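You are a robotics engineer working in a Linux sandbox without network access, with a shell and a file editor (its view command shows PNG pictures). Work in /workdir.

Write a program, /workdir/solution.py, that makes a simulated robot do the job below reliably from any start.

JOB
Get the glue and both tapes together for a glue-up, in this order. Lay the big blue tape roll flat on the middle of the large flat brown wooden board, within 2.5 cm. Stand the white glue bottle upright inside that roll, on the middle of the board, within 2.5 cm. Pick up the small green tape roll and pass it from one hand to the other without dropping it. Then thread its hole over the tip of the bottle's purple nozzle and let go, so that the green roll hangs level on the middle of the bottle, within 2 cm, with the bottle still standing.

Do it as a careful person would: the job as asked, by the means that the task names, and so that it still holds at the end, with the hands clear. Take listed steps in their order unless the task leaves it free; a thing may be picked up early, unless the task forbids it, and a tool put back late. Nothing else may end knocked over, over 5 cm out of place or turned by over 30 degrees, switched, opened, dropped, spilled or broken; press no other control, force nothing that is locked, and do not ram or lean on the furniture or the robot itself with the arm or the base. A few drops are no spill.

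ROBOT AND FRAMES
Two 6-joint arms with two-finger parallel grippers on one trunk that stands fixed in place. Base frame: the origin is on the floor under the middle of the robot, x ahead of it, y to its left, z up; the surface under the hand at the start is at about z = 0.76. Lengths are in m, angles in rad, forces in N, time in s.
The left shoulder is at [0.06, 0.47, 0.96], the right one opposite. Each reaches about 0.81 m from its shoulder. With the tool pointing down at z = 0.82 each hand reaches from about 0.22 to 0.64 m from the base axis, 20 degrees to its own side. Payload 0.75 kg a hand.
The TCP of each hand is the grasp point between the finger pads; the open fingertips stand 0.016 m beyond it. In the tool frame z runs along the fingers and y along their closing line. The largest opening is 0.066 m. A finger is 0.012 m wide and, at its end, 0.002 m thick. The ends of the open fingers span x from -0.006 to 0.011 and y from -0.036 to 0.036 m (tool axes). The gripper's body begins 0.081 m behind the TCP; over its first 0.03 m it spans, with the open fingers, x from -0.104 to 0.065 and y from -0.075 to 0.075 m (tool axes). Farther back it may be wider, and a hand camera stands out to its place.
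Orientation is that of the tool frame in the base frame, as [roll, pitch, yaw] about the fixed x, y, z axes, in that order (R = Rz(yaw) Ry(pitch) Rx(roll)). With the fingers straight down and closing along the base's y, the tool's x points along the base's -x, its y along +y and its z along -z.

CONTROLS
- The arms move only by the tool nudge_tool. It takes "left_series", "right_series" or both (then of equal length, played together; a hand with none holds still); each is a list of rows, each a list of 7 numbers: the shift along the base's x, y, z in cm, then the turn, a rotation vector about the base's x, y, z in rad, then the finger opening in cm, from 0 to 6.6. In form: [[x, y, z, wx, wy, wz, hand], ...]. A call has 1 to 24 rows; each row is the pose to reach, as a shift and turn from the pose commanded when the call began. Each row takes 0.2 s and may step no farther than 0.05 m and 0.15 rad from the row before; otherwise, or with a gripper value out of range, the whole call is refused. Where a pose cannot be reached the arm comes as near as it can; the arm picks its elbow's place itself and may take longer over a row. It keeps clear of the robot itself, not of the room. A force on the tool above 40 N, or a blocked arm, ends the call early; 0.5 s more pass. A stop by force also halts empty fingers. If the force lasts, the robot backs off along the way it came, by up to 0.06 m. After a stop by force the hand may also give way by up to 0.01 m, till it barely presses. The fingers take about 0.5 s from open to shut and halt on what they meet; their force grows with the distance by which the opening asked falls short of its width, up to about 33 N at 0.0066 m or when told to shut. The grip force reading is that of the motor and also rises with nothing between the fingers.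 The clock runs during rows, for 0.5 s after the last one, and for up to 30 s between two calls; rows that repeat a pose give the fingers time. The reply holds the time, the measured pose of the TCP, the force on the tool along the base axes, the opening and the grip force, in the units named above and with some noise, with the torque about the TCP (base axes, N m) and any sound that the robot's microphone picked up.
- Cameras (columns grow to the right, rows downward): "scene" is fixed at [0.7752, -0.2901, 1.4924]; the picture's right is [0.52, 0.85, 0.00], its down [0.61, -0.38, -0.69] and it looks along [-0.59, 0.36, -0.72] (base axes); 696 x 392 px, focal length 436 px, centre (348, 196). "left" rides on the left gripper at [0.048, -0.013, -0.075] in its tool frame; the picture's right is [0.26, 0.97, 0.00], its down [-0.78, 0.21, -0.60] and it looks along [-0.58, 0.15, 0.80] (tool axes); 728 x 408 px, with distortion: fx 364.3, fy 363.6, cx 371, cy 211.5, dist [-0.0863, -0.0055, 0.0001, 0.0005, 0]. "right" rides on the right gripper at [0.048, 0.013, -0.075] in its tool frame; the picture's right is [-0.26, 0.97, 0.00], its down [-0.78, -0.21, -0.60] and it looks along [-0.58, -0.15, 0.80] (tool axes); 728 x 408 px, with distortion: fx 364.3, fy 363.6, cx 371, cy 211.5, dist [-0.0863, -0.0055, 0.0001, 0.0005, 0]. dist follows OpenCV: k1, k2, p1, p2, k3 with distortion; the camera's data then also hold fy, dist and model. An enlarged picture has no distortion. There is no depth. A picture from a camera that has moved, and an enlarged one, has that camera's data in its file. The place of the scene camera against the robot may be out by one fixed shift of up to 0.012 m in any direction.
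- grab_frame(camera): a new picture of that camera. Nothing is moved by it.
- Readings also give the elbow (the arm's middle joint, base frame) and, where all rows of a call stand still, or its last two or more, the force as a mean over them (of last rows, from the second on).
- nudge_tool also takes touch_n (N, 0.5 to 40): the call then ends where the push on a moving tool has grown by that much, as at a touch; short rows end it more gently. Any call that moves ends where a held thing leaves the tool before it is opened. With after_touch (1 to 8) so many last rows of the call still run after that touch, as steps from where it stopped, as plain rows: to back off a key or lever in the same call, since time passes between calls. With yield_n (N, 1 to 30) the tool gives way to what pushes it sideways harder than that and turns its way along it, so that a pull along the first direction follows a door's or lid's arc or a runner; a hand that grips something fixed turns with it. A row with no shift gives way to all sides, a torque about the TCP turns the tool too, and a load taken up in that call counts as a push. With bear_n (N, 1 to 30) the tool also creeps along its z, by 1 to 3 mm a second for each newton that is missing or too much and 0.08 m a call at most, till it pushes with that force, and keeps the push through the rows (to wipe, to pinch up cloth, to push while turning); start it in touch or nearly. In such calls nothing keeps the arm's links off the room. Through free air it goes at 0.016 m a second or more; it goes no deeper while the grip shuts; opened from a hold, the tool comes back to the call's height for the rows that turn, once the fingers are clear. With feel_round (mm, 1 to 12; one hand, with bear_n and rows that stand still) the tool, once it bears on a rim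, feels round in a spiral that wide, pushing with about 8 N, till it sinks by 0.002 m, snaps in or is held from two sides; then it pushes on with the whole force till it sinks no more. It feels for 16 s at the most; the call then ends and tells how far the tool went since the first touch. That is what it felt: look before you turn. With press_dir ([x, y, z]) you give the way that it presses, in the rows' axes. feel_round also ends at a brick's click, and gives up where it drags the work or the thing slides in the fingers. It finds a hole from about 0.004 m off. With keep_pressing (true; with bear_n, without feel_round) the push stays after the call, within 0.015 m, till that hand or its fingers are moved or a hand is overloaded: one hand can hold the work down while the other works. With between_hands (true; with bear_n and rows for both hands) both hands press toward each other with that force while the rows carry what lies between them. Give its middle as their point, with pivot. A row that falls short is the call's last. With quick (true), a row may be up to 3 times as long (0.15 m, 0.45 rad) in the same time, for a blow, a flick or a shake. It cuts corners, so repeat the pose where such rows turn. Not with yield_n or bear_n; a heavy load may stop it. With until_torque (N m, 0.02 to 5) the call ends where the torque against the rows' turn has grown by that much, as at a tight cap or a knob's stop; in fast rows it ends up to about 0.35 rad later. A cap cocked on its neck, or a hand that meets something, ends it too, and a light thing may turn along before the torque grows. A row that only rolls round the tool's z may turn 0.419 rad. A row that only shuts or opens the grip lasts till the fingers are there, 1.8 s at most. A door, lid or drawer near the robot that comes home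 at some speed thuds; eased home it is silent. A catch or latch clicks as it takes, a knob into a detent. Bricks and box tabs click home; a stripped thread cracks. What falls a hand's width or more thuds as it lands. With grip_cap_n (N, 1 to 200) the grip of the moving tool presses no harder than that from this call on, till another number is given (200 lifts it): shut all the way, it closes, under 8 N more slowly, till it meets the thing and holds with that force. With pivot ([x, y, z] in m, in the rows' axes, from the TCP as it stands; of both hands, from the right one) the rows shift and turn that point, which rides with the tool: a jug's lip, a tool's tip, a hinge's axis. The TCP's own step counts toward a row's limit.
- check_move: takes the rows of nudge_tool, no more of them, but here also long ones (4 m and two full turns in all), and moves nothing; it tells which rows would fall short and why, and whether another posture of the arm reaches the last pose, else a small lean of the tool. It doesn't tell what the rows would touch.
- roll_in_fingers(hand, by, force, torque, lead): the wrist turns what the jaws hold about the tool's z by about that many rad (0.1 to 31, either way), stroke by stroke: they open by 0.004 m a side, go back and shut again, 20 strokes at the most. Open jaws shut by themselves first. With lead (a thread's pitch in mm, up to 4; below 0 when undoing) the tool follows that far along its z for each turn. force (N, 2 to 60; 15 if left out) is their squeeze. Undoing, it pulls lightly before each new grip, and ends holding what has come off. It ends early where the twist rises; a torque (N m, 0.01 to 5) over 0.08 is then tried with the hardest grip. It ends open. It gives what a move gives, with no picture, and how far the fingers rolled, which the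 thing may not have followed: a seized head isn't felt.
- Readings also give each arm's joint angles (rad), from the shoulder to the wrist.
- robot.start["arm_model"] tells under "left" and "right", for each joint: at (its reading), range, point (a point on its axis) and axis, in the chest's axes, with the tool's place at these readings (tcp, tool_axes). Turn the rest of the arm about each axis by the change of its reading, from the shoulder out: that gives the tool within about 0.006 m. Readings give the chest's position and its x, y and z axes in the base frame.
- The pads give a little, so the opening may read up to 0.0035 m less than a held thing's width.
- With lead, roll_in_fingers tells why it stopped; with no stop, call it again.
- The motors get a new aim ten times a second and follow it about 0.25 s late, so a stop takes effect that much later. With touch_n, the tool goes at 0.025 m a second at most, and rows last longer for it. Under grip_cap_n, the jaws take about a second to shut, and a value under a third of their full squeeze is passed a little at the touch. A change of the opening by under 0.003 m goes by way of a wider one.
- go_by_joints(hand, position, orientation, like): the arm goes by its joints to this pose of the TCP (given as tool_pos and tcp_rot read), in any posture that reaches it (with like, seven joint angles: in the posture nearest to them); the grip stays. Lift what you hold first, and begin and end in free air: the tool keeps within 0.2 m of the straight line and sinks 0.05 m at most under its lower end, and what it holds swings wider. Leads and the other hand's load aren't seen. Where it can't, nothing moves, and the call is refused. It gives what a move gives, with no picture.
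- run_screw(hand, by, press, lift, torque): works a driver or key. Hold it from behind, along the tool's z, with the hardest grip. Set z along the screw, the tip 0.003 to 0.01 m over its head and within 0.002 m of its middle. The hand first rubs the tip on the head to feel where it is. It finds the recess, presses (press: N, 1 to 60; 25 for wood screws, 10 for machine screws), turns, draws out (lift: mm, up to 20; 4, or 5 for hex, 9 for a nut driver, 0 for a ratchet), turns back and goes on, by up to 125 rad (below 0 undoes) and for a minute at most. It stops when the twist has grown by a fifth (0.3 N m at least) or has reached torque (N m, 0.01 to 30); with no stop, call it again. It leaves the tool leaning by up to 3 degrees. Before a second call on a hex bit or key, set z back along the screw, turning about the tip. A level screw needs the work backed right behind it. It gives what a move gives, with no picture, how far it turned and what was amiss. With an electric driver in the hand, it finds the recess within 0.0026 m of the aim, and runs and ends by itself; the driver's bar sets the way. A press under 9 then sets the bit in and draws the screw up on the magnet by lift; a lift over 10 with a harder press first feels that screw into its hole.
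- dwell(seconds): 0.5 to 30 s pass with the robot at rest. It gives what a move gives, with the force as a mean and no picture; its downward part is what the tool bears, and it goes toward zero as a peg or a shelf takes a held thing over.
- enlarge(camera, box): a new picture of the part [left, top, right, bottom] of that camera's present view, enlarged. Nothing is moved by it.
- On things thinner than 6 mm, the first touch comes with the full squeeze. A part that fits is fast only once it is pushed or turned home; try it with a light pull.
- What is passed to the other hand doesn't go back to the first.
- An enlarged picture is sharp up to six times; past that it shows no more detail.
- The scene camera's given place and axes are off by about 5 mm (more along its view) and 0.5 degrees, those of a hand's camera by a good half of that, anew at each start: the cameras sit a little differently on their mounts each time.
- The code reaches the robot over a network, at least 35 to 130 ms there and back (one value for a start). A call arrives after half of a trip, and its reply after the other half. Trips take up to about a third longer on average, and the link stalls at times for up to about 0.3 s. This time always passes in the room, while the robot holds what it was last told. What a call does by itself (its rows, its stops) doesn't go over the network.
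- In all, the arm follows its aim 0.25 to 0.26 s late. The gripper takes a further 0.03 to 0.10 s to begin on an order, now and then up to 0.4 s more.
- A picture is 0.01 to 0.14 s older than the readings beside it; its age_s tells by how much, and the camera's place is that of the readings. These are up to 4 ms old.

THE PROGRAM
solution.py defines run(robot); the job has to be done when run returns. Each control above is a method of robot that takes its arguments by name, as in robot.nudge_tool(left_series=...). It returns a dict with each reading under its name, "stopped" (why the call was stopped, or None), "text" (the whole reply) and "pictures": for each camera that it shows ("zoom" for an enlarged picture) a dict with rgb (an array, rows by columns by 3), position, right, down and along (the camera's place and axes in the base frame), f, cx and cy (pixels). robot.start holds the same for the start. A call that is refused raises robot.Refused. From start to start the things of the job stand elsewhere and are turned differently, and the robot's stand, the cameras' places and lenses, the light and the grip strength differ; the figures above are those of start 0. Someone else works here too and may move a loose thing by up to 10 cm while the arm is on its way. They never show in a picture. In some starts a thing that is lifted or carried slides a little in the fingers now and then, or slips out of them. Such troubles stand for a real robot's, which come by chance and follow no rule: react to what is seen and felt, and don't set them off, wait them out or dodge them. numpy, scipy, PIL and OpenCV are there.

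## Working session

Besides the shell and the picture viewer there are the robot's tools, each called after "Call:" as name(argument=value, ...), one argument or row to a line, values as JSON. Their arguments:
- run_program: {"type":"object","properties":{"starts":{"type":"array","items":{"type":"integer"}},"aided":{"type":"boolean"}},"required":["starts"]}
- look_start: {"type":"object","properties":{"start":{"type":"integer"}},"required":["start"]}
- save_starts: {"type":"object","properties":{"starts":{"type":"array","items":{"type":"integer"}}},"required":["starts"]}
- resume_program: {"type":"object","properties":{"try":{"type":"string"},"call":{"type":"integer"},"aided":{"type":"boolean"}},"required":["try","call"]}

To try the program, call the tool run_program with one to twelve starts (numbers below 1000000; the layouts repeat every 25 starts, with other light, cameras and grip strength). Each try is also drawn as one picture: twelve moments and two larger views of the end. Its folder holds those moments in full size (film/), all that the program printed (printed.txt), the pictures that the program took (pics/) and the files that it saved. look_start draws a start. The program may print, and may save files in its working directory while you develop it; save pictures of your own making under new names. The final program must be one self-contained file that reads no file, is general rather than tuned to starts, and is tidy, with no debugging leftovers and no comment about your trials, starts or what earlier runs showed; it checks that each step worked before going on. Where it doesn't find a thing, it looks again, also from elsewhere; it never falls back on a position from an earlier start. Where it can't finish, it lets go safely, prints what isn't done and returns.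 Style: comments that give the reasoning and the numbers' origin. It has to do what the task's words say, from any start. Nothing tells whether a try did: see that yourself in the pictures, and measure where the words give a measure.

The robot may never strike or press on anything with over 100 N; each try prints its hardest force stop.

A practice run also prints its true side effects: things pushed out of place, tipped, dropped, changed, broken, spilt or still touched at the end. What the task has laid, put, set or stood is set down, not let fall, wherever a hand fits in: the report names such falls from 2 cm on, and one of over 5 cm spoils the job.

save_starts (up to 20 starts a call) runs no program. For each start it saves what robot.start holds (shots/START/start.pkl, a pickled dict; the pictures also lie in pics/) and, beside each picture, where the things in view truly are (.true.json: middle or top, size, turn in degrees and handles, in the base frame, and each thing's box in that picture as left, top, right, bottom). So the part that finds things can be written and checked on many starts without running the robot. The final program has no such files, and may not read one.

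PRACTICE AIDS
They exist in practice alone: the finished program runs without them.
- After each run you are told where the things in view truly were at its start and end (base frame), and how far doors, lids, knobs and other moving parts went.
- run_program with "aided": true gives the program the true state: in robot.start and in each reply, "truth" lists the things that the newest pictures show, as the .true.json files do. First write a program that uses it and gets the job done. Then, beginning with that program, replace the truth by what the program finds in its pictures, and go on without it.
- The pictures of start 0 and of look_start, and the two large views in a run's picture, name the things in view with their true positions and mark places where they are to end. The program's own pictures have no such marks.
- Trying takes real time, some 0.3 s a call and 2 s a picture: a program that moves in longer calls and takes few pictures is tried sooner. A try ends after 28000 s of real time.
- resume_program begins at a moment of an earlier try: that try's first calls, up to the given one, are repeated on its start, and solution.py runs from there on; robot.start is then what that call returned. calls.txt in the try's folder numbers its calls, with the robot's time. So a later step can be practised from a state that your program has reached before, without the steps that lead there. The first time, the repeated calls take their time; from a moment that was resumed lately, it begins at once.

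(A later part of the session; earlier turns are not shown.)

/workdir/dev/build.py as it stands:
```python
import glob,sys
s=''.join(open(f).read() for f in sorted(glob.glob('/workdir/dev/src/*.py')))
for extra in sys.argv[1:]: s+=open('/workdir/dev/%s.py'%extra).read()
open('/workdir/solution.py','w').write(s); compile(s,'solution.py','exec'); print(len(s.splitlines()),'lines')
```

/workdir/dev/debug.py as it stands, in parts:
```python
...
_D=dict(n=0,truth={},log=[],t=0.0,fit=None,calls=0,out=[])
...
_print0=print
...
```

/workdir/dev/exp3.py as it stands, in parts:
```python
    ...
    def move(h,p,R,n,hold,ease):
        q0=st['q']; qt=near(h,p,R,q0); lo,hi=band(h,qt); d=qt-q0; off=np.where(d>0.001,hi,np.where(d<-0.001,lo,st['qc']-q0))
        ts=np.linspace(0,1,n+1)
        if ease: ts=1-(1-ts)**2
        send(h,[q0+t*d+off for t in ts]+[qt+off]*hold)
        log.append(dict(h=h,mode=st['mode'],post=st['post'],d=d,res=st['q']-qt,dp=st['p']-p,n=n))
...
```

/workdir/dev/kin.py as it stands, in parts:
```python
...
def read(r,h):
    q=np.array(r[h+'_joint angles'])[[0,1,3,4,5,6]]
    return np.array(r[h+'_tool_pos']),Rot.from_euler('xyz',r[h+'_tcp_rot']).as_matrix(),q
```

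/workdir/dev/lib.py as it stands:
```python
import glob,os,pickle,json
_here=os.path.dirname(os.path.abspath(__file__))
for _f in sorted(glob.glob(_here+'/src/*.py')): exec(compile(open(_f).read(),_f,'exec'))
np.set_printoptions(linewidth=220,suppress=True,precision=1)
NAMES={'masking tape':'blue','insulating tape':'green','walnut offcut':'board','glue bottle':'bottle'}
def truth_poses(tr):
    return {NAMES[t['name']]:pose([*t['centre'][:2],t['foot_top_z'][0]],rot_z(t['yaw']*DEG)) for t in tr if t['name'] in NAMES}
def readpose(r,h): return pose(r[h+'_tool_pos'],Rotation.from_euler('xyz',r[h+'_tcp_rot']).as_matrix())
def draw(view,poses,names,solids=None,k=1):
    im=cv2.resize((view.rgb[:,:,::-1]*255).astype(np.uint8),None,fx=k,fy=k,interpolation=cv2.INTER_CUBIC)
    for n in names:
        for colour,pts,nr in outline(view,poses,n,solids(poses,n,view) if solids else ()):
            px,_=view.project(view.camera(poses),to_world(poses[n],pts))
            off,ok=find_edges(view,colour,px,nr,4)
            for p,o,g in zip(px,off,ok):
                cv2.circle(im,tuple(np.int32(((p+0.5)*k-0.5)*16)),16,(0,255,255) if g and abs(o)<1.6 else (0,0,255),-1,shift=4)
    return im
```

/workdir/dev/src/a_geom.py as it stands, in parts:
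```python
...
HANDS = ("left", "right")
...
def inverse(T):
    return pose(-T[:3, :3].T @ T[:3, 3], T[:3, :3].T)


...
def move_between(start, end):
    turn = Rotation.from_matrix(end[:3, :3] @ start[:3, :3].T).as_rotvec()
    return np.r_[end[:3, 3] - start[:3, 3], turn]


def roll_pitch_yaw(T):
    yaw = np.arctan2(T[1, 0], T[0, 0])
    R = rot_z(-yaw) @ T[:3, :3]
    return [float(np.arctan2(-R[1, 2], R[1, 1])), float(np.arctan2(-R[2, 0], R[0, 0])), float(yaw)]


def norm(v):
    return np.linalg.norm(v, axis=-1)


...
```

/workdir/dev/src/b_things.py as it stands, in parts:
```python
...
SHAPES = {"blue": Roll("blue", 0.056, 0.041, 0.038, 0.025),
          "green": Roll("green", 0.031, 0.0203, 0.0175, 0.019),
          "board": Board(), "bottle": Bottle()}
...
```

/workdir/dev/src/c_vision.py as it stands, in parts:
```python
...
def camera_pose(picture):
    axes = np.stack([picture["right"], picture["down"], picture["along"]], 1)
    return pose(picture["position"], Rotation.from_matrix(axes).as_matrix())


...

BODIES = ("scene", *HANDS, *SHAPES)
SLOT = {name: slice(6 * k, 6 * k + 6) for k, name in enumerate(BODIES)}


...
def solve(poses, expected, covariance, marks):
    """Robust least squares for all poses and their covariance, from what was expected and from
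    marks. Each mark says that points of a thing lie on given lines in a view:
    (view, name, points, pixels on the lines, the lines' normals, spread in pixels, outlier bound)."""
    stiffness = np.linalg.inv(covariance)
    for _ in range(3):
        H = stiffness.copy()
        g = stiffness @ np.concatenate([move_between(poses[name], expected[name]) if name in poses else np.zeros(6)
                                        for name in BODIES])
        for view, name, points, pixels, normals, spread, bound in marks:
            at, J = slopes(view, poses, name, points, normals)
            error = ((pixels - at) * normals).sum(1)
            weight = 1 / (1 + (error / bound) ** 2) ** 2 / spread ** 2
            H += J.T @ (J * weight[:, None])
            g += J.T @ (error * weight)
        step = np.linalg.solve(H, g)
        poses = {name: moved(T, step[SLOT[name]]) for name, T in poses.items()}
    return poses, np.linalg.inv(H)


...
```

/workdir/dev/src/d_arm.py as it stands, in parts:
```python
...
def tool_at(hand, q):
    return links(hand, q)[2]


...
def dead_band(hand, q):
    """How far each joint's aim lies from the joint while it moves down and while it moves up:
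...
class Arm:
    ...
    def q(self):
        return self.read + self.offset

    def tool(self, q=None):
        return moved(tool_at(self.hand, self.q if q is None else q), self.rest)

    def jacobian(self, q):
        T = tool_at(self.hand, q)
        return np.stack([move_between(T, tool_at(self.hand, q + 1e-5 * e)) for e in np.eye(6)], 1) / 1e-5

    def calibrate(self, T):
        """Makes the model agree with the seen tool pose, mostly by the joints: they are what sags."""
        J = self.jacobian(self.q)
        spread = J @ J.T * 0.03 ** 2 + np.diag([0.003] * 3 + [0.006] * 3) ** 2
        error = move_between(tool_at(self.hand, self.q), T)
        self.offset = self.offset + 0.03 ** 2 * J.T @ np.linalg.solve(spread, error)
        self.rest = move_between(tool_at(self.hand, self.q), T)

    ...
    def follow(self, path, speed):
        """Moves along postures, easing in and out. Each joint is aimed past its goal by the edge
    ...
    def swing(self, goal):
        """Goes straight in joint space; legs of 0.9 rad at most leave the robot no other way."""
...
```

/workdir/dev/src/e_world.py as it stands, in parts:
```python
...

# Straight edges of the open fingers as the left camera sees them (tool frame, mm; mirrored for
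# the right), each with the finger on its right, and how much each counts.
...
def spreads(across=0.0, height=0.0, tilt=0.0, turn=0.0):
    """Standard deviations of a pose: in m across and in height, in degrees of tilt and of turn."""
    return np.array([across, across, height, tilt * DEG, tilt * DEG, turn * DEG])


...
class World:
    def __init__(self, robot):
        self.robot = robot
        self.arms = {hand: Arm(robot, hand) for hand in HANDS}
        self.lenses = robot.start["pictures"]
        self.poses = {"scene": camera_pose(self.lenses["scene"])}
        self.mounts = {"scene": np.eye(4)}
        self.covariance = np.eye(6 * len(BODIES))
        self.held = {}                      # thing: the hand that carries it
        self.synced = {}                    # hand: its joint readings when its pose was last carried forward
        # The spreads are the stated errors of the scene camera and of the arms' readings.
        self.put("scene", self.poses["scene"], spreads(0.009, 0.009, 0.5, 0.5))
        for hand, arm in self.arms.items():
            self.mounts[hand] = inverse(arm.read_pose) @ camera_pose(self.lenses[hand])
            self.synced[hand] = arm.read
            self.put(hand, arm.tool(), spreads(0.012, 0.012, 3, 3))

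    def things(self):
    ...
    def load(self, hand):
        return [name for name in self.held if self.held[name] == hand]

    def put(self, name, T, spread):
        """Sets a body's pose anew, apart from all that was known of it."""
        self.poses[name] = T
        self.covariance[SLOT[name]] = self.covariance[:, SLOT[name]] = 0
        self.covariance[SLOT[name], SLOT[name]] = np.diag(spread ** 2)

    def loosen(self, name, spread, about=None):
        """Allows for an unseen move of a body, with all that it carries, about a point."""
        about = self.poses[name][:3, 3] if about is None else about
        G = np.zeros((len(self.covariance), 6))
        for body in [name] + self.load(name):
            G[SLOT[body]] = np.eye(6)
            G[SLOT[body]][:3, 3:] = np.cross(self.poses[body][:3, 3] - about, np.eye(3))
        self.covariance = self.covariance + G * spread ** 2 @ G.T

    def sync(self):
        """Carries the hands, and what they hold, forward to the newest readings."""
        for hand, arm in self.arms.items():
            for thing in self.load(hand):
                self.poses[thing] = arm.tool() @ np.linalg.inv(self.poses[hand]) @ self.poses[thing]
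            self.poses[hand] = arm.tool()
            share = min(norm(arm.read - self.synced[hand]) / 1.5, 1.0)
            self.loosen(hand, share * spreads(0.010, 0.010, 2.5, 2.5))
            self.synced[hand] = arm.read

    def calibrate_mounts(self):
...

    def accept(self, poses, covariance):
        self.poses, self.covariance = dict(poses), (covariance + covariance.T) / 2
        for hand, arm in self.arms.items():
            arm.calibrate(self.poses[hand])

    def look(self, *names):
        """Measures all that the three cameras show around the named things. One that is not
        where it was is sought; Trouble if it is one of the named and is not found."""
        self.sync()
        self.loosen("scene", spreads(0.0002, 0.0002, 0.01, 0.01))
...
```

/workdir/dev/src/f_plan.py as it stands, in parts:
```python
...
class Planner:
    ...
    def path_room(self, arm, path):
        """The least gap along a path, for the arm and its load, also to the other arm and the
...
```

```bash
cd /workdir && cat dev/an11.py && python3 dev/an11.py 2>&1 | tail -40; grep -n -i "refus\|PRINT" runs/010_start*/trace.txt | cut -c1-400; cat dev/x2.py; cat dev/mkres.py
```

```text
import sys; sys.path.insert(0,'dev')
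from lib import *
from scipy.optimize import least_squares
runs=[r for r in sorted(glob.glob('runs/*')) if int(r[5:8]) in eval(sys.argv[1])]
D=[]
for r in runs:
    L=pickle.load(open(r+'/log.pkl','rb'))
    # gauge: estimated -> true
    A=[];B=[]
    for e in L:
        for n,t in e['truth'].items():
            if n in e['poses'] and n not in e['held']: A.append(to_world(e['poses'][n],UP*SHAPES[n].height/2)); B.append(t['centre'])
    A=np.array(A);B=np.array(B); f=least_squares(lambda x:(to_world(pose([x[0],x[1],0],rot_z(x[2])),A)-B)[:,:2].ravel(),[0,0,0]).x; G=pose([f[0],f[1],0],rot_z(f[2]))
    for h in HANDS:
        last=None
        for e in L:
            q=e['read'][h]
            if last is not None and norm(q-last)<0.15: D.pop()
            else: last=q
            C=e['cov'][SLOT[h],SLOT[h]]; D.append(dict(run=r,h=h,q=q,T=G@e['poses'][h],sd=np.sqrt(np.diag(C)),load=[n for n in e['held'] if e['held'][n]==h],n=e['n']))
D=[d for d in D if d['sd'][3:].max()<0.012]
def feats(d):
    q=d['q']; h=d['h']; el,wr,T=links(h,q); rad=rot_z(SIDE[h]*q[0])[:,0]
    up=UPPER*np.sin(q[1]+BEND); fo=FORE*np.sin(q[1]+q[2]); J=Arm.jacobian(type('A',(),dict(hand=h))(),q)
    hand=-(J[2]+np.cross(J[3:].T,-0.1*T[:3,2])[:,2])   # torque of unit weight at the hand's middle
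    return J,up,fo,hand,-J[2]
keys=sorted({(d['run'],d['h']) for d in D})
def fitmodel(kind):
    rows=[];ys=[];ws=[]; npar=6*len(keys)+30+6*len(keys)
    for d in D:
        J,up,fo,hand,tip=feats(d); X=np.zeros((6,npar)); k=keys.index((d['run'],d['h'])); X[:,6*k:6*k+6]=J; o=6*len(keys)
        if kind>=1:
            X[:,o:o+6]=J*hand; X[:,o+6]=J[:,1]*up; X[:,o+7]=J[:,1]*fo; X[:,o+8]=J[:,2]*fo
            X[:,o+9:o+15]=J*tip*{'bottle':1,'blue':.35}.get((d['load'] or [0])[0],0)
            X[:,o+15:o+21]=J*np.tanh(hand/0.01)*0.1
        if kind>=2: X[:,o+30+6*k:o+36+6*k]=J*d['q']*0.3
        w=1/np.hypot(d['sd'],[.002]*3+[.005]*3); rows.append(X); ws.append(w); ys.append(move_between(tool_at(d['h'],d['q']),d['T']))
    X=np.vstack(rows);y=np.hstack(ys);w=np.hstack(ws); pr=np.r_[np.full(6*len(keys),1/.03),np.full(30,1/.2),np.full(6*len(keys),1/.03)]
    b=np.linalg.solve((X*w[:,None]).T@(X*w[:,None])+np.diag(pr**2),(X*w[:,None]).T@(y*w)); res=(y-X@b).reshape(-1,6)
    print(kind,'raw',y.reshape(-1,6).std(0)*[1e3,1e3,1e3,57,57,57],'res',res.std(0)*[1e3,1e3,1e3,57,57,57],len(D))
    if kind==1: print(b[:6*len(keys)].reshape(-1,6)*1000); print(b[6*len(keys):6*len(keys)+21]*1000)
    return res
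for k in (0,1,2): res=fitmodel(k)
pickle.dump(D,open('dev/hands.pkl','wb'))
Traceback (most recent call last):
  File "/workdir/dev/an11.py", line 4, in <module>
    runs=[r for r in sorted(glob.glob('runs/*')) if int(r[5:8]) in eval(sys.argv[1])]
                                                                        ~~~~~~~~^^^
IndexError: list index out of range
runs/010_start1/trace.txt:48:PRINT Trying again: the left arm refused a move: it found no way there; nothing moved
runs/010_start1/trace.txt:65:PRINT Trying again: the left arm refused a move: it found no way there; nothing moved
runs/010_start1/trace.txt:82:PRINT []
runs/010_start3/trace.txt:62:PRINT []
runs/010_start4/trace.txt:46:PRINT Trying again: something has moved
runs/010_start4/trace.txt:71:PRINT []
runs/010_start5/trace.txt:65:PRINT []
def go(j):
    w=j.world; arm=j.arms['left']; rng=np.random.default_rng(1)
    side=np.sign((inverse(w.poses['bottle'])@arm.tool())[1,3])
    def goal(z,pull=0,az=None):
        T=j.at('green'); B=j.at('bottle'); L=levelled(T)[:3,:3]; grip=inverse(T)@arm.tool()
        if az is not None: L=rot_z(heading(side*B[:3,1])+az-heading(L@grip[:3,3]))@L
        return pose(to_world(B,np.array([0,side*pull,z])),L)@grip
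    def show():
        w.loosen('bottle',spreads(0,0,0.5,0)); w.look('green','bottle'); G=inverse(w.poses['bottle'])@w.poses['green']; return '%s%s'%((1000*G[:3,3]*[1,side,1]).round(1),(G[:2,2]*[1,side]/DEG).round(1))
    for k in range(14):
        az=rng.uniform(-25,45)*DEG*1; pull=(0.0035,0.002)[k%2]
        try: arm.glide(goal(0.133,0,az),speed=0.04)
        except Trouble: az=np.nan
        show(); arm.glide(goal(0.125,pull),speed=0.02); show()
        arm.glide(goal(0.1195,pull),speed=0.02); a=show()
        w.sync(); arm.fingers(arm.width+0.008); del w.held['green']; w.loosen('green',spreads(.002,.002,3,3)); b=show()
        T=arm.tool(); arm.glide(shifted(T,-0.025*T[:3,2]),speed=0.03); w.loosen('green',spreads(.002,.002,3,3)); c=show()
        print('az %.0f pull %.1f yaw %.0f'%(az/DEG,pull*1000,(_D['truth']['green']['yaw']-_D['truth']['bottle']['yaw'])%360),a,b,c,_D['truth']['green']['tilt'])
        arm.fingers(0.029); B=j.at('bottle'); a1=heading(side*B[:3,1])+rng.uniform(-15,25)*DEG; spin=np.pi/2*np.sign(T[2,1])*np.sign(tool_axes(0,np.pi/2,np.pi/2)[2,1])
        def g(out):
            R=tool_axes(a1+np.pi,np.pi/2,spin); return pose(to_world(j.at('green'),UP*0.0095)-(0.036+out)*R[:,2]-0.002*R[:,0],R)
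        arm.glide(g(0.02)); show(); arm.glide(g(0),speed=0.03); arm.fingers(0); w.sync(); w.loosen('green',spreads(.002,.002,4,3)); w.held['green']='left'
        arm.glide(shifted(arm.tool(),UP*0.012),speed=0.03); show()
"python3 dev/mkres.py RUN LOOK file.py : solution.py that restores the state after that look and runs go(job) of file.py"
import sys,pickle,base64,zlib,os
run,n,f=sys.argv[1],int(sys.argv[2]),sys.argv[3]
e=[e for e in pickle.load(open(f'/workdir/runs/{run}/log.pkl','rb')) if e['n']==n][0]
os.system('python3 /workdir/dev/build.py debug')
blob=base64.b64encode(zlib.compress(pickle.dumps(e))).decode()
open('/workdir/solution.py','a').write('''
import base64,zlib
def _run0(robot):
    e=_pickle.loads(zlib.decompress(base64.b64decode("%s")))
    w=World.__new__(World); w.robot=robot; w.poses=e['poses']; w.covariance=e['cov']; w.held=e['held']; w.mounts=e['mounts']; w.synced=e['synced']
    w.lenses={c:dict(l,rgb=np.zeros(l['rgb'])) for c,l in e['lenses'].items()}; w.arms={}
    for h,d in e['arms'].items():
        a=w.arms[h]=Arm.__new__(Arm); a.__dict__.update({k:(v if v.ndim else v.item()) for k,v in d.items()}); a.robot=robot; a.hand=h
    w.__dict__.update(e.get('world',{}))
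    W0=World; globals()['World']=lambda r:w; j=Job(robot); globals()['World']=W0; j.__dict__.update(e.get('job',{})); _D['calls']=e['calls']; _D['n']=e['n']
    go(j)
'''%blob+open(f).read())
print('resume',run,'call',e['calls'])
```

```bash
cd /workdir && cat runs/010_start1/trace.txt | cut -c1-260; ls runs/010_start1; grep -n "go_by" runs/010_start1/calls.txt | cut -c1-250 | head -40
```

```text
search blue c5
search green c8
search board c11
search bottle c14
take right blue tilt 30 q[0.8, 0.39, 1.76, 0.6, 1.06, -1.85] c23
  look 5 c26 t14 s.blu=276/280 l.blu=201/201 r.blu=183/184 | blu[0.5 1.  0.6] lean 0.1/0 | l[ 2.2  0.  -2.6 -0.  -0.1 -0.2] r[-3.3  4.2  0.5 -0.2  1.1  0.3] | 
  look 6 c30 t18 s.blu=243/248 l.blu=182/182 r.blu=202/202 | blu[0.6 0.9 0.6] lean 0.1/0 |  | 
  look 7 c35 t22 s.blu=226/230 l.blu=161/161 r.blu=205/205 | blu[0.6 0.9 0.6] lean 0.1/0 |  | 
   glide miss [-0.7 -1.3 -1.5 -3.4 -5.3  8.5]
  look 8 c40 t27 s.blu=213/217 l.blu=213/221 r.blu=137/147 | blu[-0.   1.4  0.4] lean 0.4/0 |  | grip[-34. -31.  20.] w16.2
set_down right blue c40
  look 9 c44 t33 s.blu=186/186 s.boa=66/80 l.blu=106/107 l.boa=67/75 r.blu=61/147 r.boa=8/10 | blu[ 0.6 -0.7 -0. ] lean 0.2/0 | r[ 1.4  0.5  0.   0.4 -0.   0. ] | grip[-34. -31.  20.] w16.2
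  look 10 c48 t36 s.blu=184/185 s.boa=64/82 l.blu=108/109 l.boa=70/81 r.blu=61/147 r.boa=10/10 | blu[ 0.2 -0.4 -0. ] lean 0.1/0 |  | grip[-33. -31.  20.] w16.2
  look 11 c52 t40 s.blu=190/191 s.boa=45/62 l.blu=81/81 l.boa=64/78 r.blu=63/148 r.boa=6/8 | blu[0.2 0.3 0. ] lean 0.2/0 | r[-0.6  0.5 -0.2 -0.2 -0.3  0. ] | grip[-33. -31.  20.] w16.2
  look 12 c56 t43 s.blu=192/192 s.boa=50/63 l.blu=82/82 l.boa=55/67 r.blu=64/148 r.boa=3/3 | blu[ 0.2  0.1 -0.1] lean 0.2/0 |  | grip[-33. -31.  20.] w16.2
let_go right blue q[0.71, 0.92, 1.07, 0.44, 0.77, -0.89] c56
  look 13 c61 t51 s.blu=257/257 s.boa=53/77 l.blu=182/182 l.boa=68/74 r.blu=128/189 r.boa=6/8 | blu[-0.2  0.5  1. ] lean 0.2/0 |  | 
take right bottle tilt 45 q[0.86, 0.36, 1.52, 0.44, 0.55, -0.61] c64
  look 14 c67 t58 s.bot=165/196 l.bot=117/140 r.bot=198/204 | bot[0.7 0.  0.7] lean 0.1/0 | l[-0.2 -2.8  1.3  0.2  0.2  0.8] | 
   glide miss [-0.9 -0.3 -2.  -6.  -0.5 -1. ]
  look 15 c71 t62 s.bot=159/170 l.bot=106/129 r.bot=194/211 | bot[0.6 0.1 0.7] lean 0.1/0 |  | 
  look 16 c75 t66 s.bot=156/165 l.bot=52/86 r.bot=143/168 | bot[0.6 0.2 0.7] lean 0.1/0 | r[-0.3 -0.6 -0.1  0.3  0.   0.4] | 
   glide miss [ -1.8  -0.3  -8.  -16.    4.1   7.4]
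  look 17 c80 t72 s.bot=140/176 l.bot=63/99 r.bot=114/149 | bot[0.3 0.6 0. ] lean 0.4/0 |  | grip[ -1.  -3. 143.] w28.8
set_down right bottle c80
  look 18 c84 t78 s.blu=176/177 s.bot=80/105 l.blu=181/181 l.bot=77/90 r.bot=134/149 | bot[ 0.4  0.1 -0.4] lean 0.6/1 |  | grip[ -1.  -3. 144.] w28.8
   glide miss [-1.8  1.1 -1.5 -0.8  6.2  3.8]
  look 19 c88 t80 s.blu=175/178 s.bot=80/105 l.blu=181/182 l.bot=78/90 r.bot=135/150 | bot[ 0.2  0.  -0.5] lean 0.3/0 |  | grip[ -0.  -3. 144.] w28.8
   glide miss [ 0.3  1.  -1.7  0.4  2.4 -0.8]
  look 20 c92 t83 s.blu=178/180 s.bot=90/108 l.blu=190/191 l.bot=81/94 r.bot=133/151 | bot[-0.4  0.2 -0.8] lean 0.3/0 |  | grip[ -0.  -3. 143.] w28.8
   glide miss [  0.8  -1.   -3.7 -12.   -5.    5.8]
  look 21 c96 t86 s.blu=179/181 s.bot=96/108 l.blu=192/193 l.bot=81/95 r.bot=135/151 | bot[ 0.  -0.6 -0.4] lean 0.7/1 |  | grip[ -0.  -3. 143.] w28.8
   glide miss [-0.9  0.6  2.1  0.7 -0.4  4.6]
  look 22 c100 t88 s.blu=177/178 s.bot=91/108 l.blu=190/192 l.bot=81/94 r.bot=134/150 | bot[ 0.4 -0.4 -0.8] lean 0.0/0 |  | grip[ -0.  -3. 143.] w28.8
  look 23 c104 t91 s.blu=177/180 s.bot=94/108 l.blu=190/190 l.bot=79/95 r.bot=131/150 | bot[-0.3 -0.6 -0.1] lean 0.4/0 |  | grip[ -0.  -3. 143.] w28.8
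  look 24 c108 t94 s.blu=183/184 s.bot=83/98 l.blu=195/195 l.bot=61/76 r.bot=136/150 | bot[-0.4 -0.7  0.2] lean 0.1/0 |  | grip[ -0.  -3. 143.] w28.8
   glide miss [ 0.2 -0.2  2.6  3.2 -2.1 -4.6]
  look 25 c112 t98 s.blu=185/188 s.bot=73/86 l.blu=199/199 l.bot=52/69 r.bot=131/150 | bot[-0.  -0.5 -0.6] lean 0.1/0 |  | grip[ -0.  -3. 143.] w28.8
let_go right bottle q[0.65, 0.67, 1.21, 0.56, 0.59, -0.79] c112
  look 26 c117 t106 s.blu=184/187 s.bot=98/109 l.blu=199/199 l.bot=95/104 r.bot=110/124 | bot[-0.   0.2  0.7] lean 0.2/0 | r[ 0.9 -1.3 -0.2 -0.4 -0.1 -0.3] | 
take right green tilt 0 q[0.73, 0.09, 2.09, -0.0, 0.95, -0.06] c121
  look 27 c124 t114 s.gre=246/247 l.gre=225/228 r.gre=258/263 | gre[-1.2  1.9  0.8] lean 0.2/0 | l[ 0.2 -0.2 -1.4 -0.3 -0.2 -0.1] r[ 5.1 -2.2  0.6 -1.1 -0.8  0.2] | 
  look 28 c128 t118 s.gre=239/239 l.gre=168/169 r.gre=239/245 | gre[-1.2  1.9  0.9] lean 0.2/0 | r[ 0.1  1.2 -0.2  0.3 -0.1  0.2] | 
  look 29 c133 t123 s.gre=141/156 l.gre=116/127 r.gre=194/200 | gre[-1.1  1.9  0.9] lean 0.2/0 |  | 
  look 30 c138 t128 s.gre=135/135 l.gre=119/151 r.gre=160/162 | gre[-1.7  1.7  0.1] lean 1.2/1 |  | grip[-14.  18.  21.] w13.0
hand_over  c138
  look 31 c143 t137 s.gre=134/148 l.gre=93/94 r.gre=155/161 | gre[-0.2  1.3 -0.1] lean 0.4/0 | r[-0.1 -3.1  0.1  0.2 -0.8 -0.9] | grip[-14.  18.  21.] w13.0
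PRINT Trying again: the left arm refused a move: it found no way there; nothing moved
hand_over  c148
  look 32 c152 t154 s.gre=58/58 l.gre=85/122 r.gre=157/161 | gre[-0.2  0.7 -0.5] lean 0.4/1 | l[-0.6  0.7 -1.9 -0.2 -0.4  0.2] r[-0.2 -2.4 -0.7 -0.1  0.4  0.1] | grip[-14.  18.  21.] w13.0
take left green tilt 90 q[0.9, 0.23, 1.54, 1.8, 0.7, -0.3] c155
  look 33 c158 t160 l.gre=59/99 r.gre=157/161 | gre[-0.2  0.6 -0.6] lean 0.5/1 | l[-3.7  2.   4.1 -2.7 -0.5 -0.6] | grip[-14.  18.  21.] w13.0
   glide miss [ 1.  -0.7 -1.7  6.6 -3.2  2.6]
  look 34 c162 t164 s.gre=4/4 l.gre=78/95 r.gre=156/161 | gre[-0.5  0.6 -0.7] lean 0.6/1 | l[ 3.3 -0.8  5.2  0.5  0.  -0.8] | grip[-15.  18.  21.] w13.0
  look 35 c166 t166 s.gre=5/5 l.gre=78/97 r.gre=157/161 | gre[ 0.4  0.9 -0.4] lean 0.8/1 | l[-0.5  0.6 -0.7 -0.3 -0.2 -0.1] | grip[-15.  18.  21.] w13.0
   glide miss [ 2.8  1.6 -1.6  1.2 -3.4  7.4]
  look 36 c171 t171 l.gre=74/96 r.gre=156/161 | gre[-0.6  1.8 -1.7] lean 0.7/0 | l[ 1.7 -1.   1.3  0.3 -0.5 -0.5] | grip[-15.  18.  21.] w13.0
  look 37 c175 t173 l.gre=80/97 r.gre=153/159 | gre[-0.2  2.7 -1.4] lean 0.6/0 | l[-2.5  2.1  0.5  0.   0.   1.7] r[ 0.4  0.5  0.2  0.   0.  -0.4] | grip[-15.  17.  21.] w13.0
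   glide miss [-1.9  0.3  4.1 -3.  -7.3 -2.7]
  look 38 c179 t176 l.gre=78/97 r.gre=154/159 | gre[-2.   4.9 -1.2] lean 0.6/0 | l[-1.9  1.8 -0.6 -0.2  0.1 -0.1] r[ 0.3 -0.7 -0.1 -0.3  0.  -0.1] | grip[-15.  17.  21.] w13.0
   glide miss [-2.   0.8  3.1 -2.7 -7.1 -2.4]
  look 39 c183 t178 l.gre=75/96 r.gre=155/159 | gre[-4.   6.7 -2.1] lean 0.8/0 |  | grip[-15.  17.  21.] w13.0
  look 40 c188 t183 l.gre=28/45 r.gre=172/190 | gre[-0.7  1.7 -0.6] lean 0.7/1 | l[ 0.3  0.8  0.1 -0.2  0.2  0.4] | grip[-1. 40. 12.] w18.4
set_down left green c195
PRINT Trying again: the left arm refused a move: it found no way there; nothing moved
set_down left green c199
  look 41 c204 t207 s.gre=81/81 s.bot=96/108 l.gre=76/94 l.bot=45/46 r.gre=152/154 r.bot=135/158 | gre[-0.5  0.1 -1.1] lean 5.2/5 | l[ -0.3 -11.3  16.2  -3.6  -2.5  -3.6] r[ 2.   4.2 -0.1 -0.8  0.6  1. ] | grip[ 2. 35. 10.] w18.4 seat[ -2.3 -18.7 212.3] tip[-4
  look 42 c208 t210 s.gre=132/132 s.bot=79/97 l.gre=75/93 l.bot=115/129 r.gre=141/144 r.bot=128/150 | gre[ 0.1  0.2 -0.7] lean 0.4/1 | l[ 1.  -0.7  0.4 -0.  -0.   0.8] | grip[ 2. 34. 10.] w18.4 seat[  0.2   0.1 191.8] tip[0.5 0.2]
   glide miss [-0.   1.2 -2.4  1.3  7.3  1.5]
  look 43 c212 t214 s.gre=145/148 s.bot=73/84 l.gre=73/92 l.bot=59/66 r.gre=154/162 r.bot=120/137 | gre[ 0.2  0.1 -1. ] lean 0.3/1 | l[ 0.1 -0.7  0.2  0.  -0.   0.7] | grip[ 1. 34. 10.] w18.4 seat[  0.1   1.  154.5] tip[ 0.4 -0.2]
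   glide miss [-0.6  0.1  3.6  2.7 -8.6 -1.6]
  look 44 c216 t218 s.gre=145/148 s.bot=70/84 l.gre=73/92 l.bot=58/62 r.gre=158/162 r.bot=118/135 | gre[ 0.   0.4 -1.4] lean 0.4/0 |  | grip[ 1. 34. 10.] w18.4 seat[ -0.8   0.  161.1] tip[-0.2 -0.3]
  look 45 c220 t221 s.gre=149/150 s.bot=71/84 l.gre=73/92 l.bot=53/65 r.gre=153/161 r.bot=120/137 | gre[-0.1 -0.  -0.4] lean 0.4/1 |  | grip[ 1. 34. 10.] w18.4 seat[ -0.1   0.8 155.1] tip[0.5 0.2]
  look 46 c224 t224 s.gre=146/148 s.bot=71/85 l.gre=75/92 l.bot=50/62 r.gre=153/161 r.bot=119/135 | gre[-0.7  0.  -1.2] lean 0.1/1 |  | grip[ 1. 34. 10.] w18.4 seat[  0.6   0.  155.3] tip[ 0.3 -0.2]
   glide miss [-0.1 -2.3 -1.1 -1.6  2.2 -8.2]
  look 47 c228 t228 s.gre=141/142 s.bot=46/54 l.gre=72/87 l.bot=40/58 r.gre=142/151 r.bot=103/117 | gre[-0.2 -0.2 -0.5] lean 0.1/1 |  | grip[ 1. 34. 10.] w18.4 seat[  0.5  -2.3 138. ] tip[ 0.3 -0.1]
  look 48 c232 t231 s.gre=143/143 s.bot=43/52 l.gre=70/86 l.bot=56/74 r.gre=150/155 r.bot=97/116 | gre[ 0.1 -0.  -0.5] lean 0.1/0 |  | grip[ 1. 34. 10.] w18.4 seat[  0.1   0.8 140. ] tip[ 0.1 -0.1]
   glide miss [-0.3 -1.4 -1.4  4.6  0.6  2.7]
  look 49 c236 t235 s.gre=130/133 s.bot=44/58 l.gre=72/80 l.bot=59/78 r.gre=143/145 r.bot=96/123 | gre[-0.6  0.5 -1. ] lean 0.4/1 |  | grip[ 1. 34. 10.] w18.4 seat[  0.   -1.6 125.5] tip[ 0.4 -0.3]
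let_go left green q[1.02, 0.86, 1.38, 0.97, -0.92, 0.88] c236
  look 50 c241 t243 s.gre=148/149 s.bot=61/74 l.gre=139/140 l.bot=55/107 r.gre=149/150 r.bot=99/124 | gre[-0.2 -0.4 -0.5] lean 5.2/5 | l[ 0.2  1.1 -0.1  0.1 -0.   0.4] |  seat[  2.  -0. 120.] tip[ 5.4 -0. ]
PRINT []
calls.txt
film
film.png
log.pkl
look001.jpg
look002.jpg
look003.jpg
look004.jpg
look005.jpg
look006.jpg
look007.jpg
look008.jpg
look009.jpg
look010.jpg
look011.jpg
look012.jpg
look013.jpg
look014.jpg
look015.jpg
look016.jpg
look017.jpg
look018.jpg
look019.jpg
look020.jpg
look021.jpg
look022.jpg
look023.jpg
look024.jpg
look025.jpg
look026.jpg
look027.jpg
look028.jpg
look029.jpg
look030.jpg
look031.jpg
look032.jpg
look033.jpg
look034.jpg
look035.jpg
look036.jpg
look037.jpg
look038.jpg
look039.jpg
look040.jpg
look041.jpg
look042.jpg
look043.jpg
look044.jpg
look045.jpg
look046.jpg
look047.jpg
look048.jpg
look049.jpg
look050.jpg
pics
printed.txt
solution.py
trace.txt
18:18 7.2 s go_by_joints
19:19 8.7 s go_by_joints
20:20 10.1 s go_by_joints
21:21 11.4 s go_by_joints
22:22 12.7 s go_by_joints
23:23 14.0 s go_by_joints
62:62 54.8 s go_by_joints
64:64 57.9 s go_by_joints
118:118 109.5 s go_by_joints
119:119 111.0 s go_by_joints
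121:121 114.5 s go_by_joints
144:144 139.8 s go_by_joints
145:145 141.5 s go_by_joints
146:146 143.2 s go_by_joints
153:153 157.1 s go_by_joints
154:154 158.6 s go_by_joints
155:155 160.1 s go_by_joints
190:190 188.1 s go_by_joints
191:191 189.5 s go_by_joints
192:192 190.8 s go_by_joints
193:193 192.1 s go_by_joints
194:194 193.4 s go_by_joints
195:195 194.8 s go_by_joints
196:196 196.1 s go_by_joints
199:199 203.4 s go_by_joints
200:200 205.1 s go_by_joints
201:201 206.8 s go_by_joints
```

```bash
cd /workdir && cat dev/tile.py && python3 -c "
import cv2,numpy as np
ims=[cv2.imread('runs/010_start1/look%03d.jpg'%n)[:,:1456] for n in (33,36,39,40)]
cv2.imwrite('dev/t.png',np.vstack(ims))" && python3 dev/an11.py "(9,10)" | tail -30
```

```text
import sys,cv2,numpy as np
def tile(files,out,cols=2,scale=1.0):
    ims=[]
    for f in files:
        im=cv2.imread(f) if isinstance(f,str) else f
        c=np.zeros((409,728,3),np.uint8)
        if im.shape[1]>728 or im.shape[0]>409:
            k=min(728/im.shape[1],409/im.shape[0]); im=cv2.resize(im,None,fx=k,fy=k,interpolation=cv2.INTER_AREA)
        c[:im.shape[0],:im.shape[1]]=im[:409,:728]
        if isinstance(f,str): cv2.putText(c,'/'.join(f.split('/')[-3::2]),(5,18),0,0.55,(0,255,255),1)
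        ims.append(c)
    while len(ims)%cols: ims.append(np.zeros_like(ims[0]))
    m=np.vstack([np.hstack(ims[j:j+cols]) for j in range(0,len(ims),cols)])
    if scale!=1: m=cv2.resize(m,None,fx=scale,fy=scale,interpolation=cv2.INTER_AREA)
    cv2.imwrite(out,m)
if __name__=='__main__':
    cols=int(sys.argv[1]); sc=float(sys.argv[2]); tile(sys.argv[3:],'dev/t.png',cols,sc)
0 raw [4.5 6.2 5.2 2.8 2.3 2.3] res [2.8 3.  1.3 0.2 0.2 0.3] 53
1 raw [4.5 6.2 5.2 2.8 2.3 2.3] res [2.9 3.  1.1 0.2 0.2 0.3] 53
[[ 10.9   2.2   3.  -11.8 -33.7 -67.5]
 [ 13.5  12.8  -5.3 -44.4 -14.2  22.4]
 [ -2.8   4.4  -2.9  13.   -5.4  80.2]
 [ -8.6   9.6 -12.   36.3  -2.3 -22.8]
 [  5.1  -1.3   2.9 -11.5 -10.4   3.7]
 [-14.    4.6  -6.3  42.5  -6.1  14.6]
 [-15.9 -15.2  13.3  90.6 -43.5   9.2]
 [ -0.2   9.8  -6.   13.4 -26.2  51. ]
 [  1.2  -5.7   8.6  38.  -60.3  45. ]
 [  6.9 -14.9   8.1   2.3   0.7  43.6]]
[  -0.     0.    41.5  -12.7 -147.1   -0.     3.9  -43.   -26.2    0.     0.7   -1.1   -3.9   -3.4    0.    -0.    28.1   14.7   15.7   80.    -0. ]
2 raw [4.5 6.2 5.2 2.8 2.3 2.3] res [2.4 2.6 0.8 0.2 0.1 0.3] 53
```

View /workdir/dev/t.png

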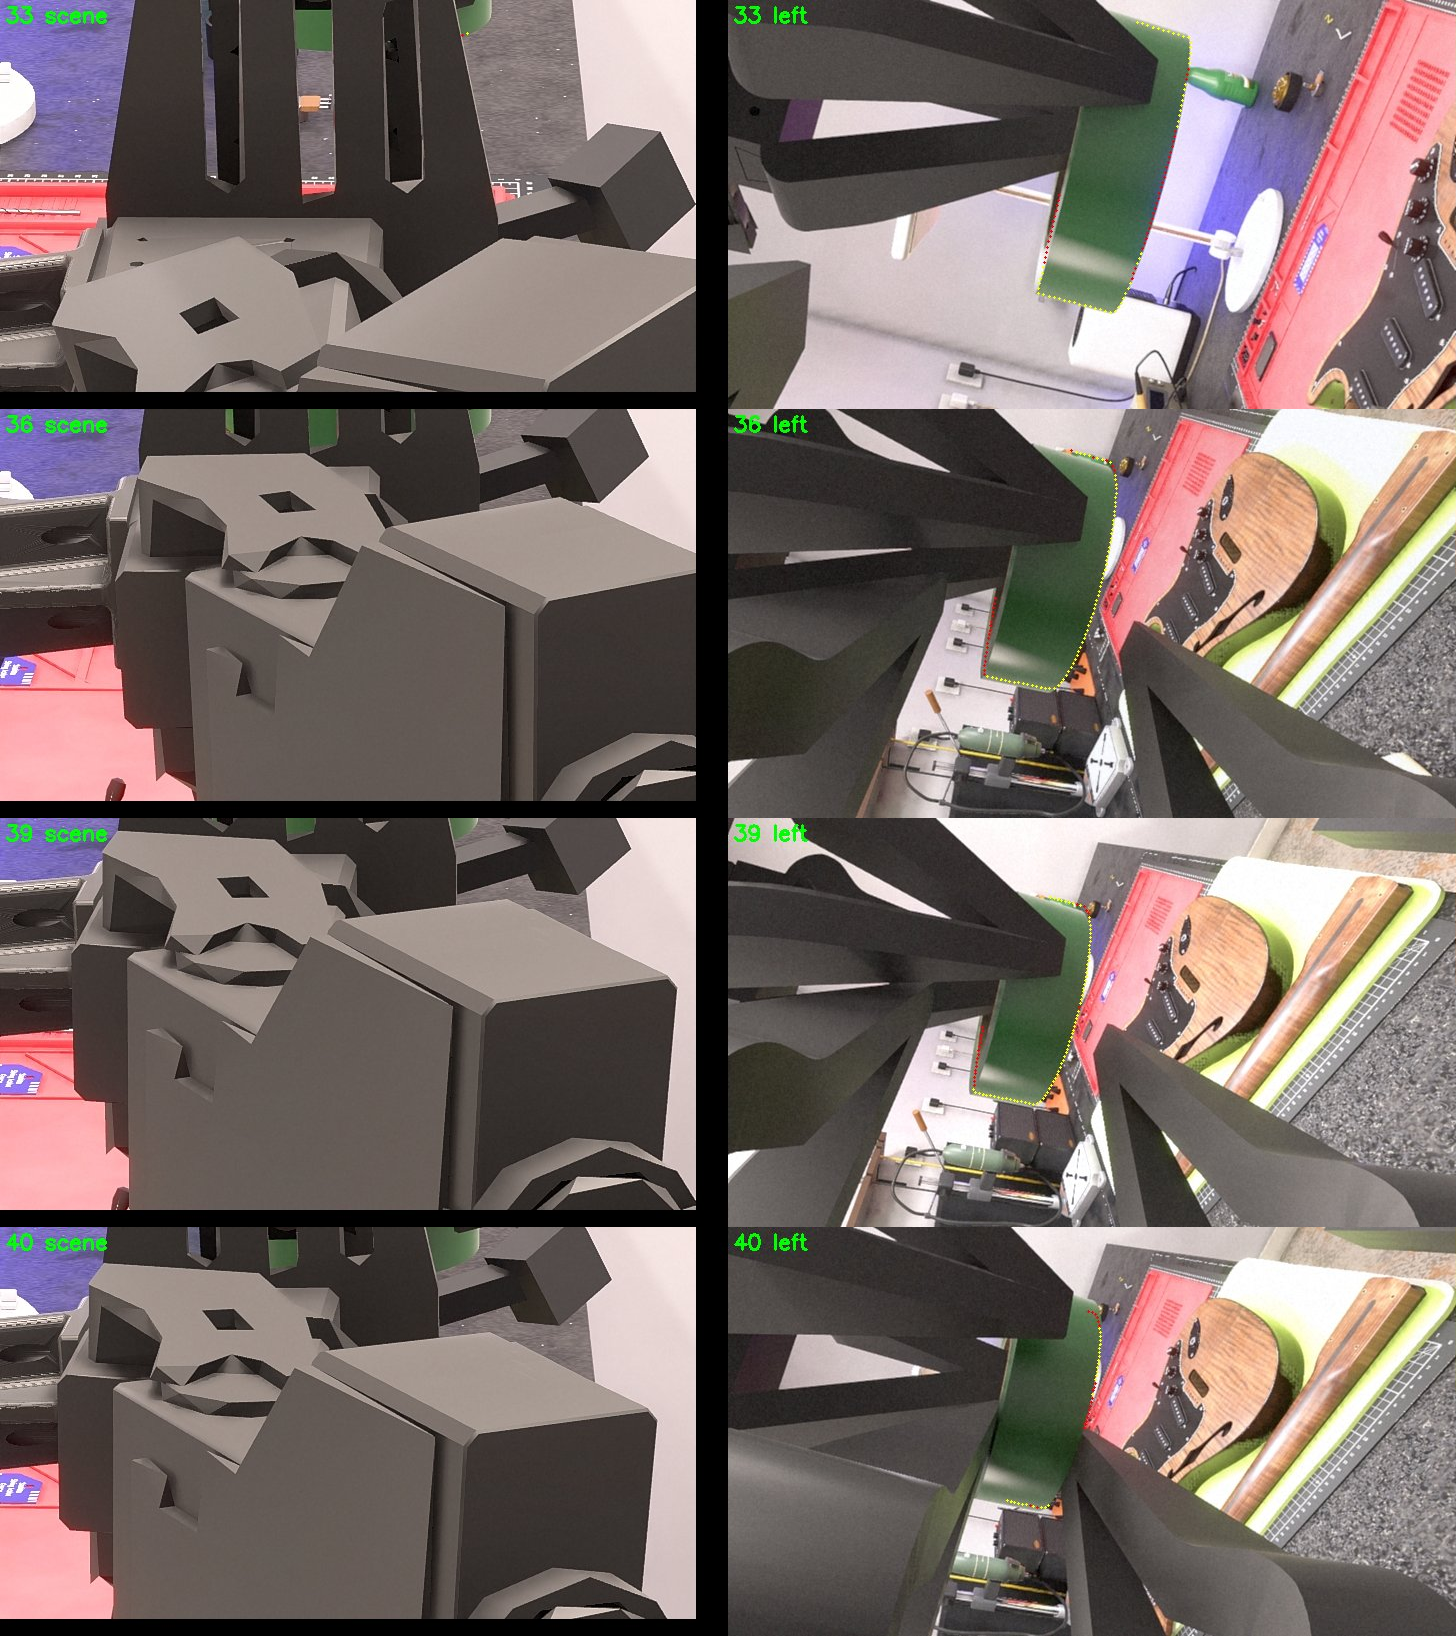

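```bash
cd /workdir && python3 - <<'E'
import re
def sub(f,a,b,n=1):
    p='dev/src/'+f; s=open(p).read(); assert s.count(a)>=1,(f,a); open(p,'w').write(s.replace(a,b)) 
sub('c_vision.py','''BODIES = ("scene", *HANDS, *SHAPES)
SLOT = {name: slice(6 * k, 6 * k + 6) for k, name in enumerate(BODIES)}
''','''# Six unknowns each: the bodies' poses, and by how much each arm's joints differ from their readings.
UNKNOWNS = ("scene", *HANDS, *SHAPES, "left joints", "right joints")
SLOT = {name: slice(6 * k, 6 * k + 6) for k, name in enumerate(UNKNOWNS)}
''')
sub('c_vision.py','6 * len(BODIES)','6 * len(UNKNOWNS)')
sub('c_vision.py','for name in BODIES])','for name in UNKNOWNS])')
sub('d_arm.py','''    def calibrate(self, T):
        """Makes the model agree with the seen tool pose, mostly by the joints: they are what sags."""
        J = self.jacobian(self.q)
        spread = J @ J.T * 0.03 ** 2 + np.diag([0.003] * 3 + [0.006] * 3) ** 2
        error = move_between(tool_at(self.hand, self.q), T)
        self.offset = self.offset + 0.03 ** 2 * J.T @ np.linalg.solve(spread, error)
        self.rest''','''    def calibrate(self, T, change):
        """Makes the model agree with the seen tool pose, of which `change` in the joints is a part."""
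        self.offset = self.offset + change
        self.rest''')
sub('a_geom.py','''def roll_pitch_yaw(T):''','''def lever(arm):
    """Turns a small move of a rigid body at one point into that at a point `arm` away from it."""
    A = np.eye(6)
    A[:3, 3:] = np.cross(arm, np.eye(3))
    return A


def roll_pitch_yaw(T):''')
sub('e_world.py','6 * len(BODIES)','6 * len(UNKNOWNS)')
sub('e_world.py','''        self.synced = {}                    # hand: its joint readings when its pose was last carried forward
        # The spreads are the stated errors of the scene camera and of the arms' readings.
        self.put("scene", self.poses["scene"], spreads(0.009, 0.009, 0.5, 0.5))
        for hand, arm in self.arms.items():
            self.mounts[hand] = inverse(arm.read_pose) @ camera_pose(self.lenses[hand])
            self.synced[hand] = arm.read
            self.put(hand, arm.tool(), spreads(0.012, 0.012, 3, 3))
''','''        self.synced = {}                    # hand: its joint readings and their levers when last carried forward
        # The scene camera's spread is its stated error.
        self.put("scene", self.poses["scene"], spreads(0.009, 0.009, 0.5, 0.5))
        for hand, arm in self.arms.items():
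            self.mounts[hand] = inverse(arm.read_pose) @ camera_pose(self.lenses[hand])
            self.synced[hand] = arm.read, np.zeros((6, 6))
            self.put(hand, arm.tool(), spreads(0.004, 0.004, 0.6, 0.6))
            self.covariance[SLOT[hand + " joints"], SLOT[hand + " joints"]] = np.diag(JOINT_SPREAD ** 2)
        self.sync()
''')
sub('e_world.py','''            G[SLOT[body]] = np.eye(6)
            G[SLOT[body]][:3, 3:] = np.cross(self.poses[body][:3, 3] - about, np.eye(3))
''','''            G[SLOT[body]] = lever(self.poses[body][:3, 3] - about)
''')
sub('e_world.py','''        """Carries the hands, and what they hold, forward to the newest readings."""
        for hand, arm in self.arms.items():
            for thing in self.load(hand):
                self.poses[thing] = arm.tool() @ np.linalg.inv(self.poses[hand]) @ self.poses[thing]
            self.poses[hand] = arm.tool()
            share = min(norm(arm.read - self.synced[hand]) / 1.5, 1.0)
            self.loosen(hand, share * spreads(0.010, 0.010, 2.5, 2.5))
            self.synced[hand] = arm.read
''','''        """Carries the hands, what they hold and their doubts forward to the newest readings."""
        for hand, arm in self.arms.items():
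            (read, levers), old, new, joints = self.synced[hand], self.poses[hand], arm.tool(), SLOT[hand + " joints"]
            self.synced[hand] = arm.read, arm.jacobian(arm.q)
            same, F = np.eye(len(self.covariance)), np.eye(len(self.covariance))
            F[SLOT[hand], joints] = self.synced[hand][1] - levers
            for thing in self.load(hand):
                in_hand = same[SLOT[thing]] - lever((self.poses[thing] - old)[:3, 3]) @ same[SLOT[hand]]
                self.poses[thing] = new @ np.linalg.inv(old) @ self.poses[thing]
                F[SLOT[thing]] = (lever((self.poses[thing] - new)[:3, 3]) @ F[SLOT[hand]]
                                  + np.kron(np.eye(2), new[:3, :3] @ old[:3, :3].T) @ in_hand)
            self.poses[hand], self.covariance = new, F @ self.covariance @ F.T
            # What the joints' offsets leave unexplained is about 4 mm and half a degree on a long move.
            share = min(norm(arm.read - read) / 1.5, 1.0)
            self.loosen(hand, share * spreads(0.004, 0.004, 0.6, 0.6))
            self.covariance[joints, joints] += np.diag((0.1 * share * JOINT_SPREAD) ** 2)
''')
sub('e_world.py','''    def accept(self, poses, covariance):
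        self.poses, self.covariance = dict(poses), (covariance + covariance.T) / 2
        for hand, arm in self.arms.items():
            arm.calibrate(self.poses[hand])
''','''    def accept(self, poses, covariance):
        """Takes fitted poses over; the joints' offsets follow as far as they are bound up with them."""
        seen = np.r_[tuple(SLOT[name] for name in poses)]
        change = np.concatenate([move_between(self.poses[name], T) for name, T in poses.items()])
        change = self.covariance[:, seen] @ np.linalg.solve(self.covariance[np.ix_(seen, seen)], change)
        self.poses, self.covariance = dict(poses), (covariance + covariance.T) / 2
        for hand, arm in self.arms.items():
            arm.calibrate(poses[hand], change[SLOT[hand + " joints"]])
''')
sub('e_world.py','''# Straight edges of the open''','''# How far the true joints lie off their readings (rad); this stays much the same during a job.
JOINT_SPREAD = np.array([0.012, 0.012, 0.012, 0.045, 0.035, 0.045])

# Straight edges of the open''')
E
cat > dev/x3.py <<'E'

def _run0(robot):
    w=World(robot); rng=np.random.default_rng(3); pl=Planner(w)
    for hand in HANDS:
        arm=w.arms[hand]; home=arm.q.copy()
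        for k in range(9):
            while True:
                g=np.array([rng.uniform(0,0.7),rng.uniform(-0.5,0.1),rng.uniform(1.2,1.9),rng.uniform(-2,2),rng.uniform(0.3,1.4)*(-np.sign(arm.q[4])),rng.uniform(-2,2)])
                path=np.linspace(arm.q,g,40)
                if pl.path_room(arm,path[::3])>0.06 and min(arm.tool(q)[2,3] for q in path)>1.02: break
            a=arm.q.copy(); t=_D['t']
            try: arm.follow(path,0.25); s='ok'
            except Trouble as e: s=str(e); arm.aim=arm.read+dead_band(hand,arm.read).mean(0)
            _print0(hand,a.round(1).tolist(),g.round(1).tolist(),(1000*(arm.q-g)).round(0),s,'%.1f'%(_D['t']-t))
        arm.swing(home)
E
python3 dev/build.py debug x3
```

```text
1494 lines
```

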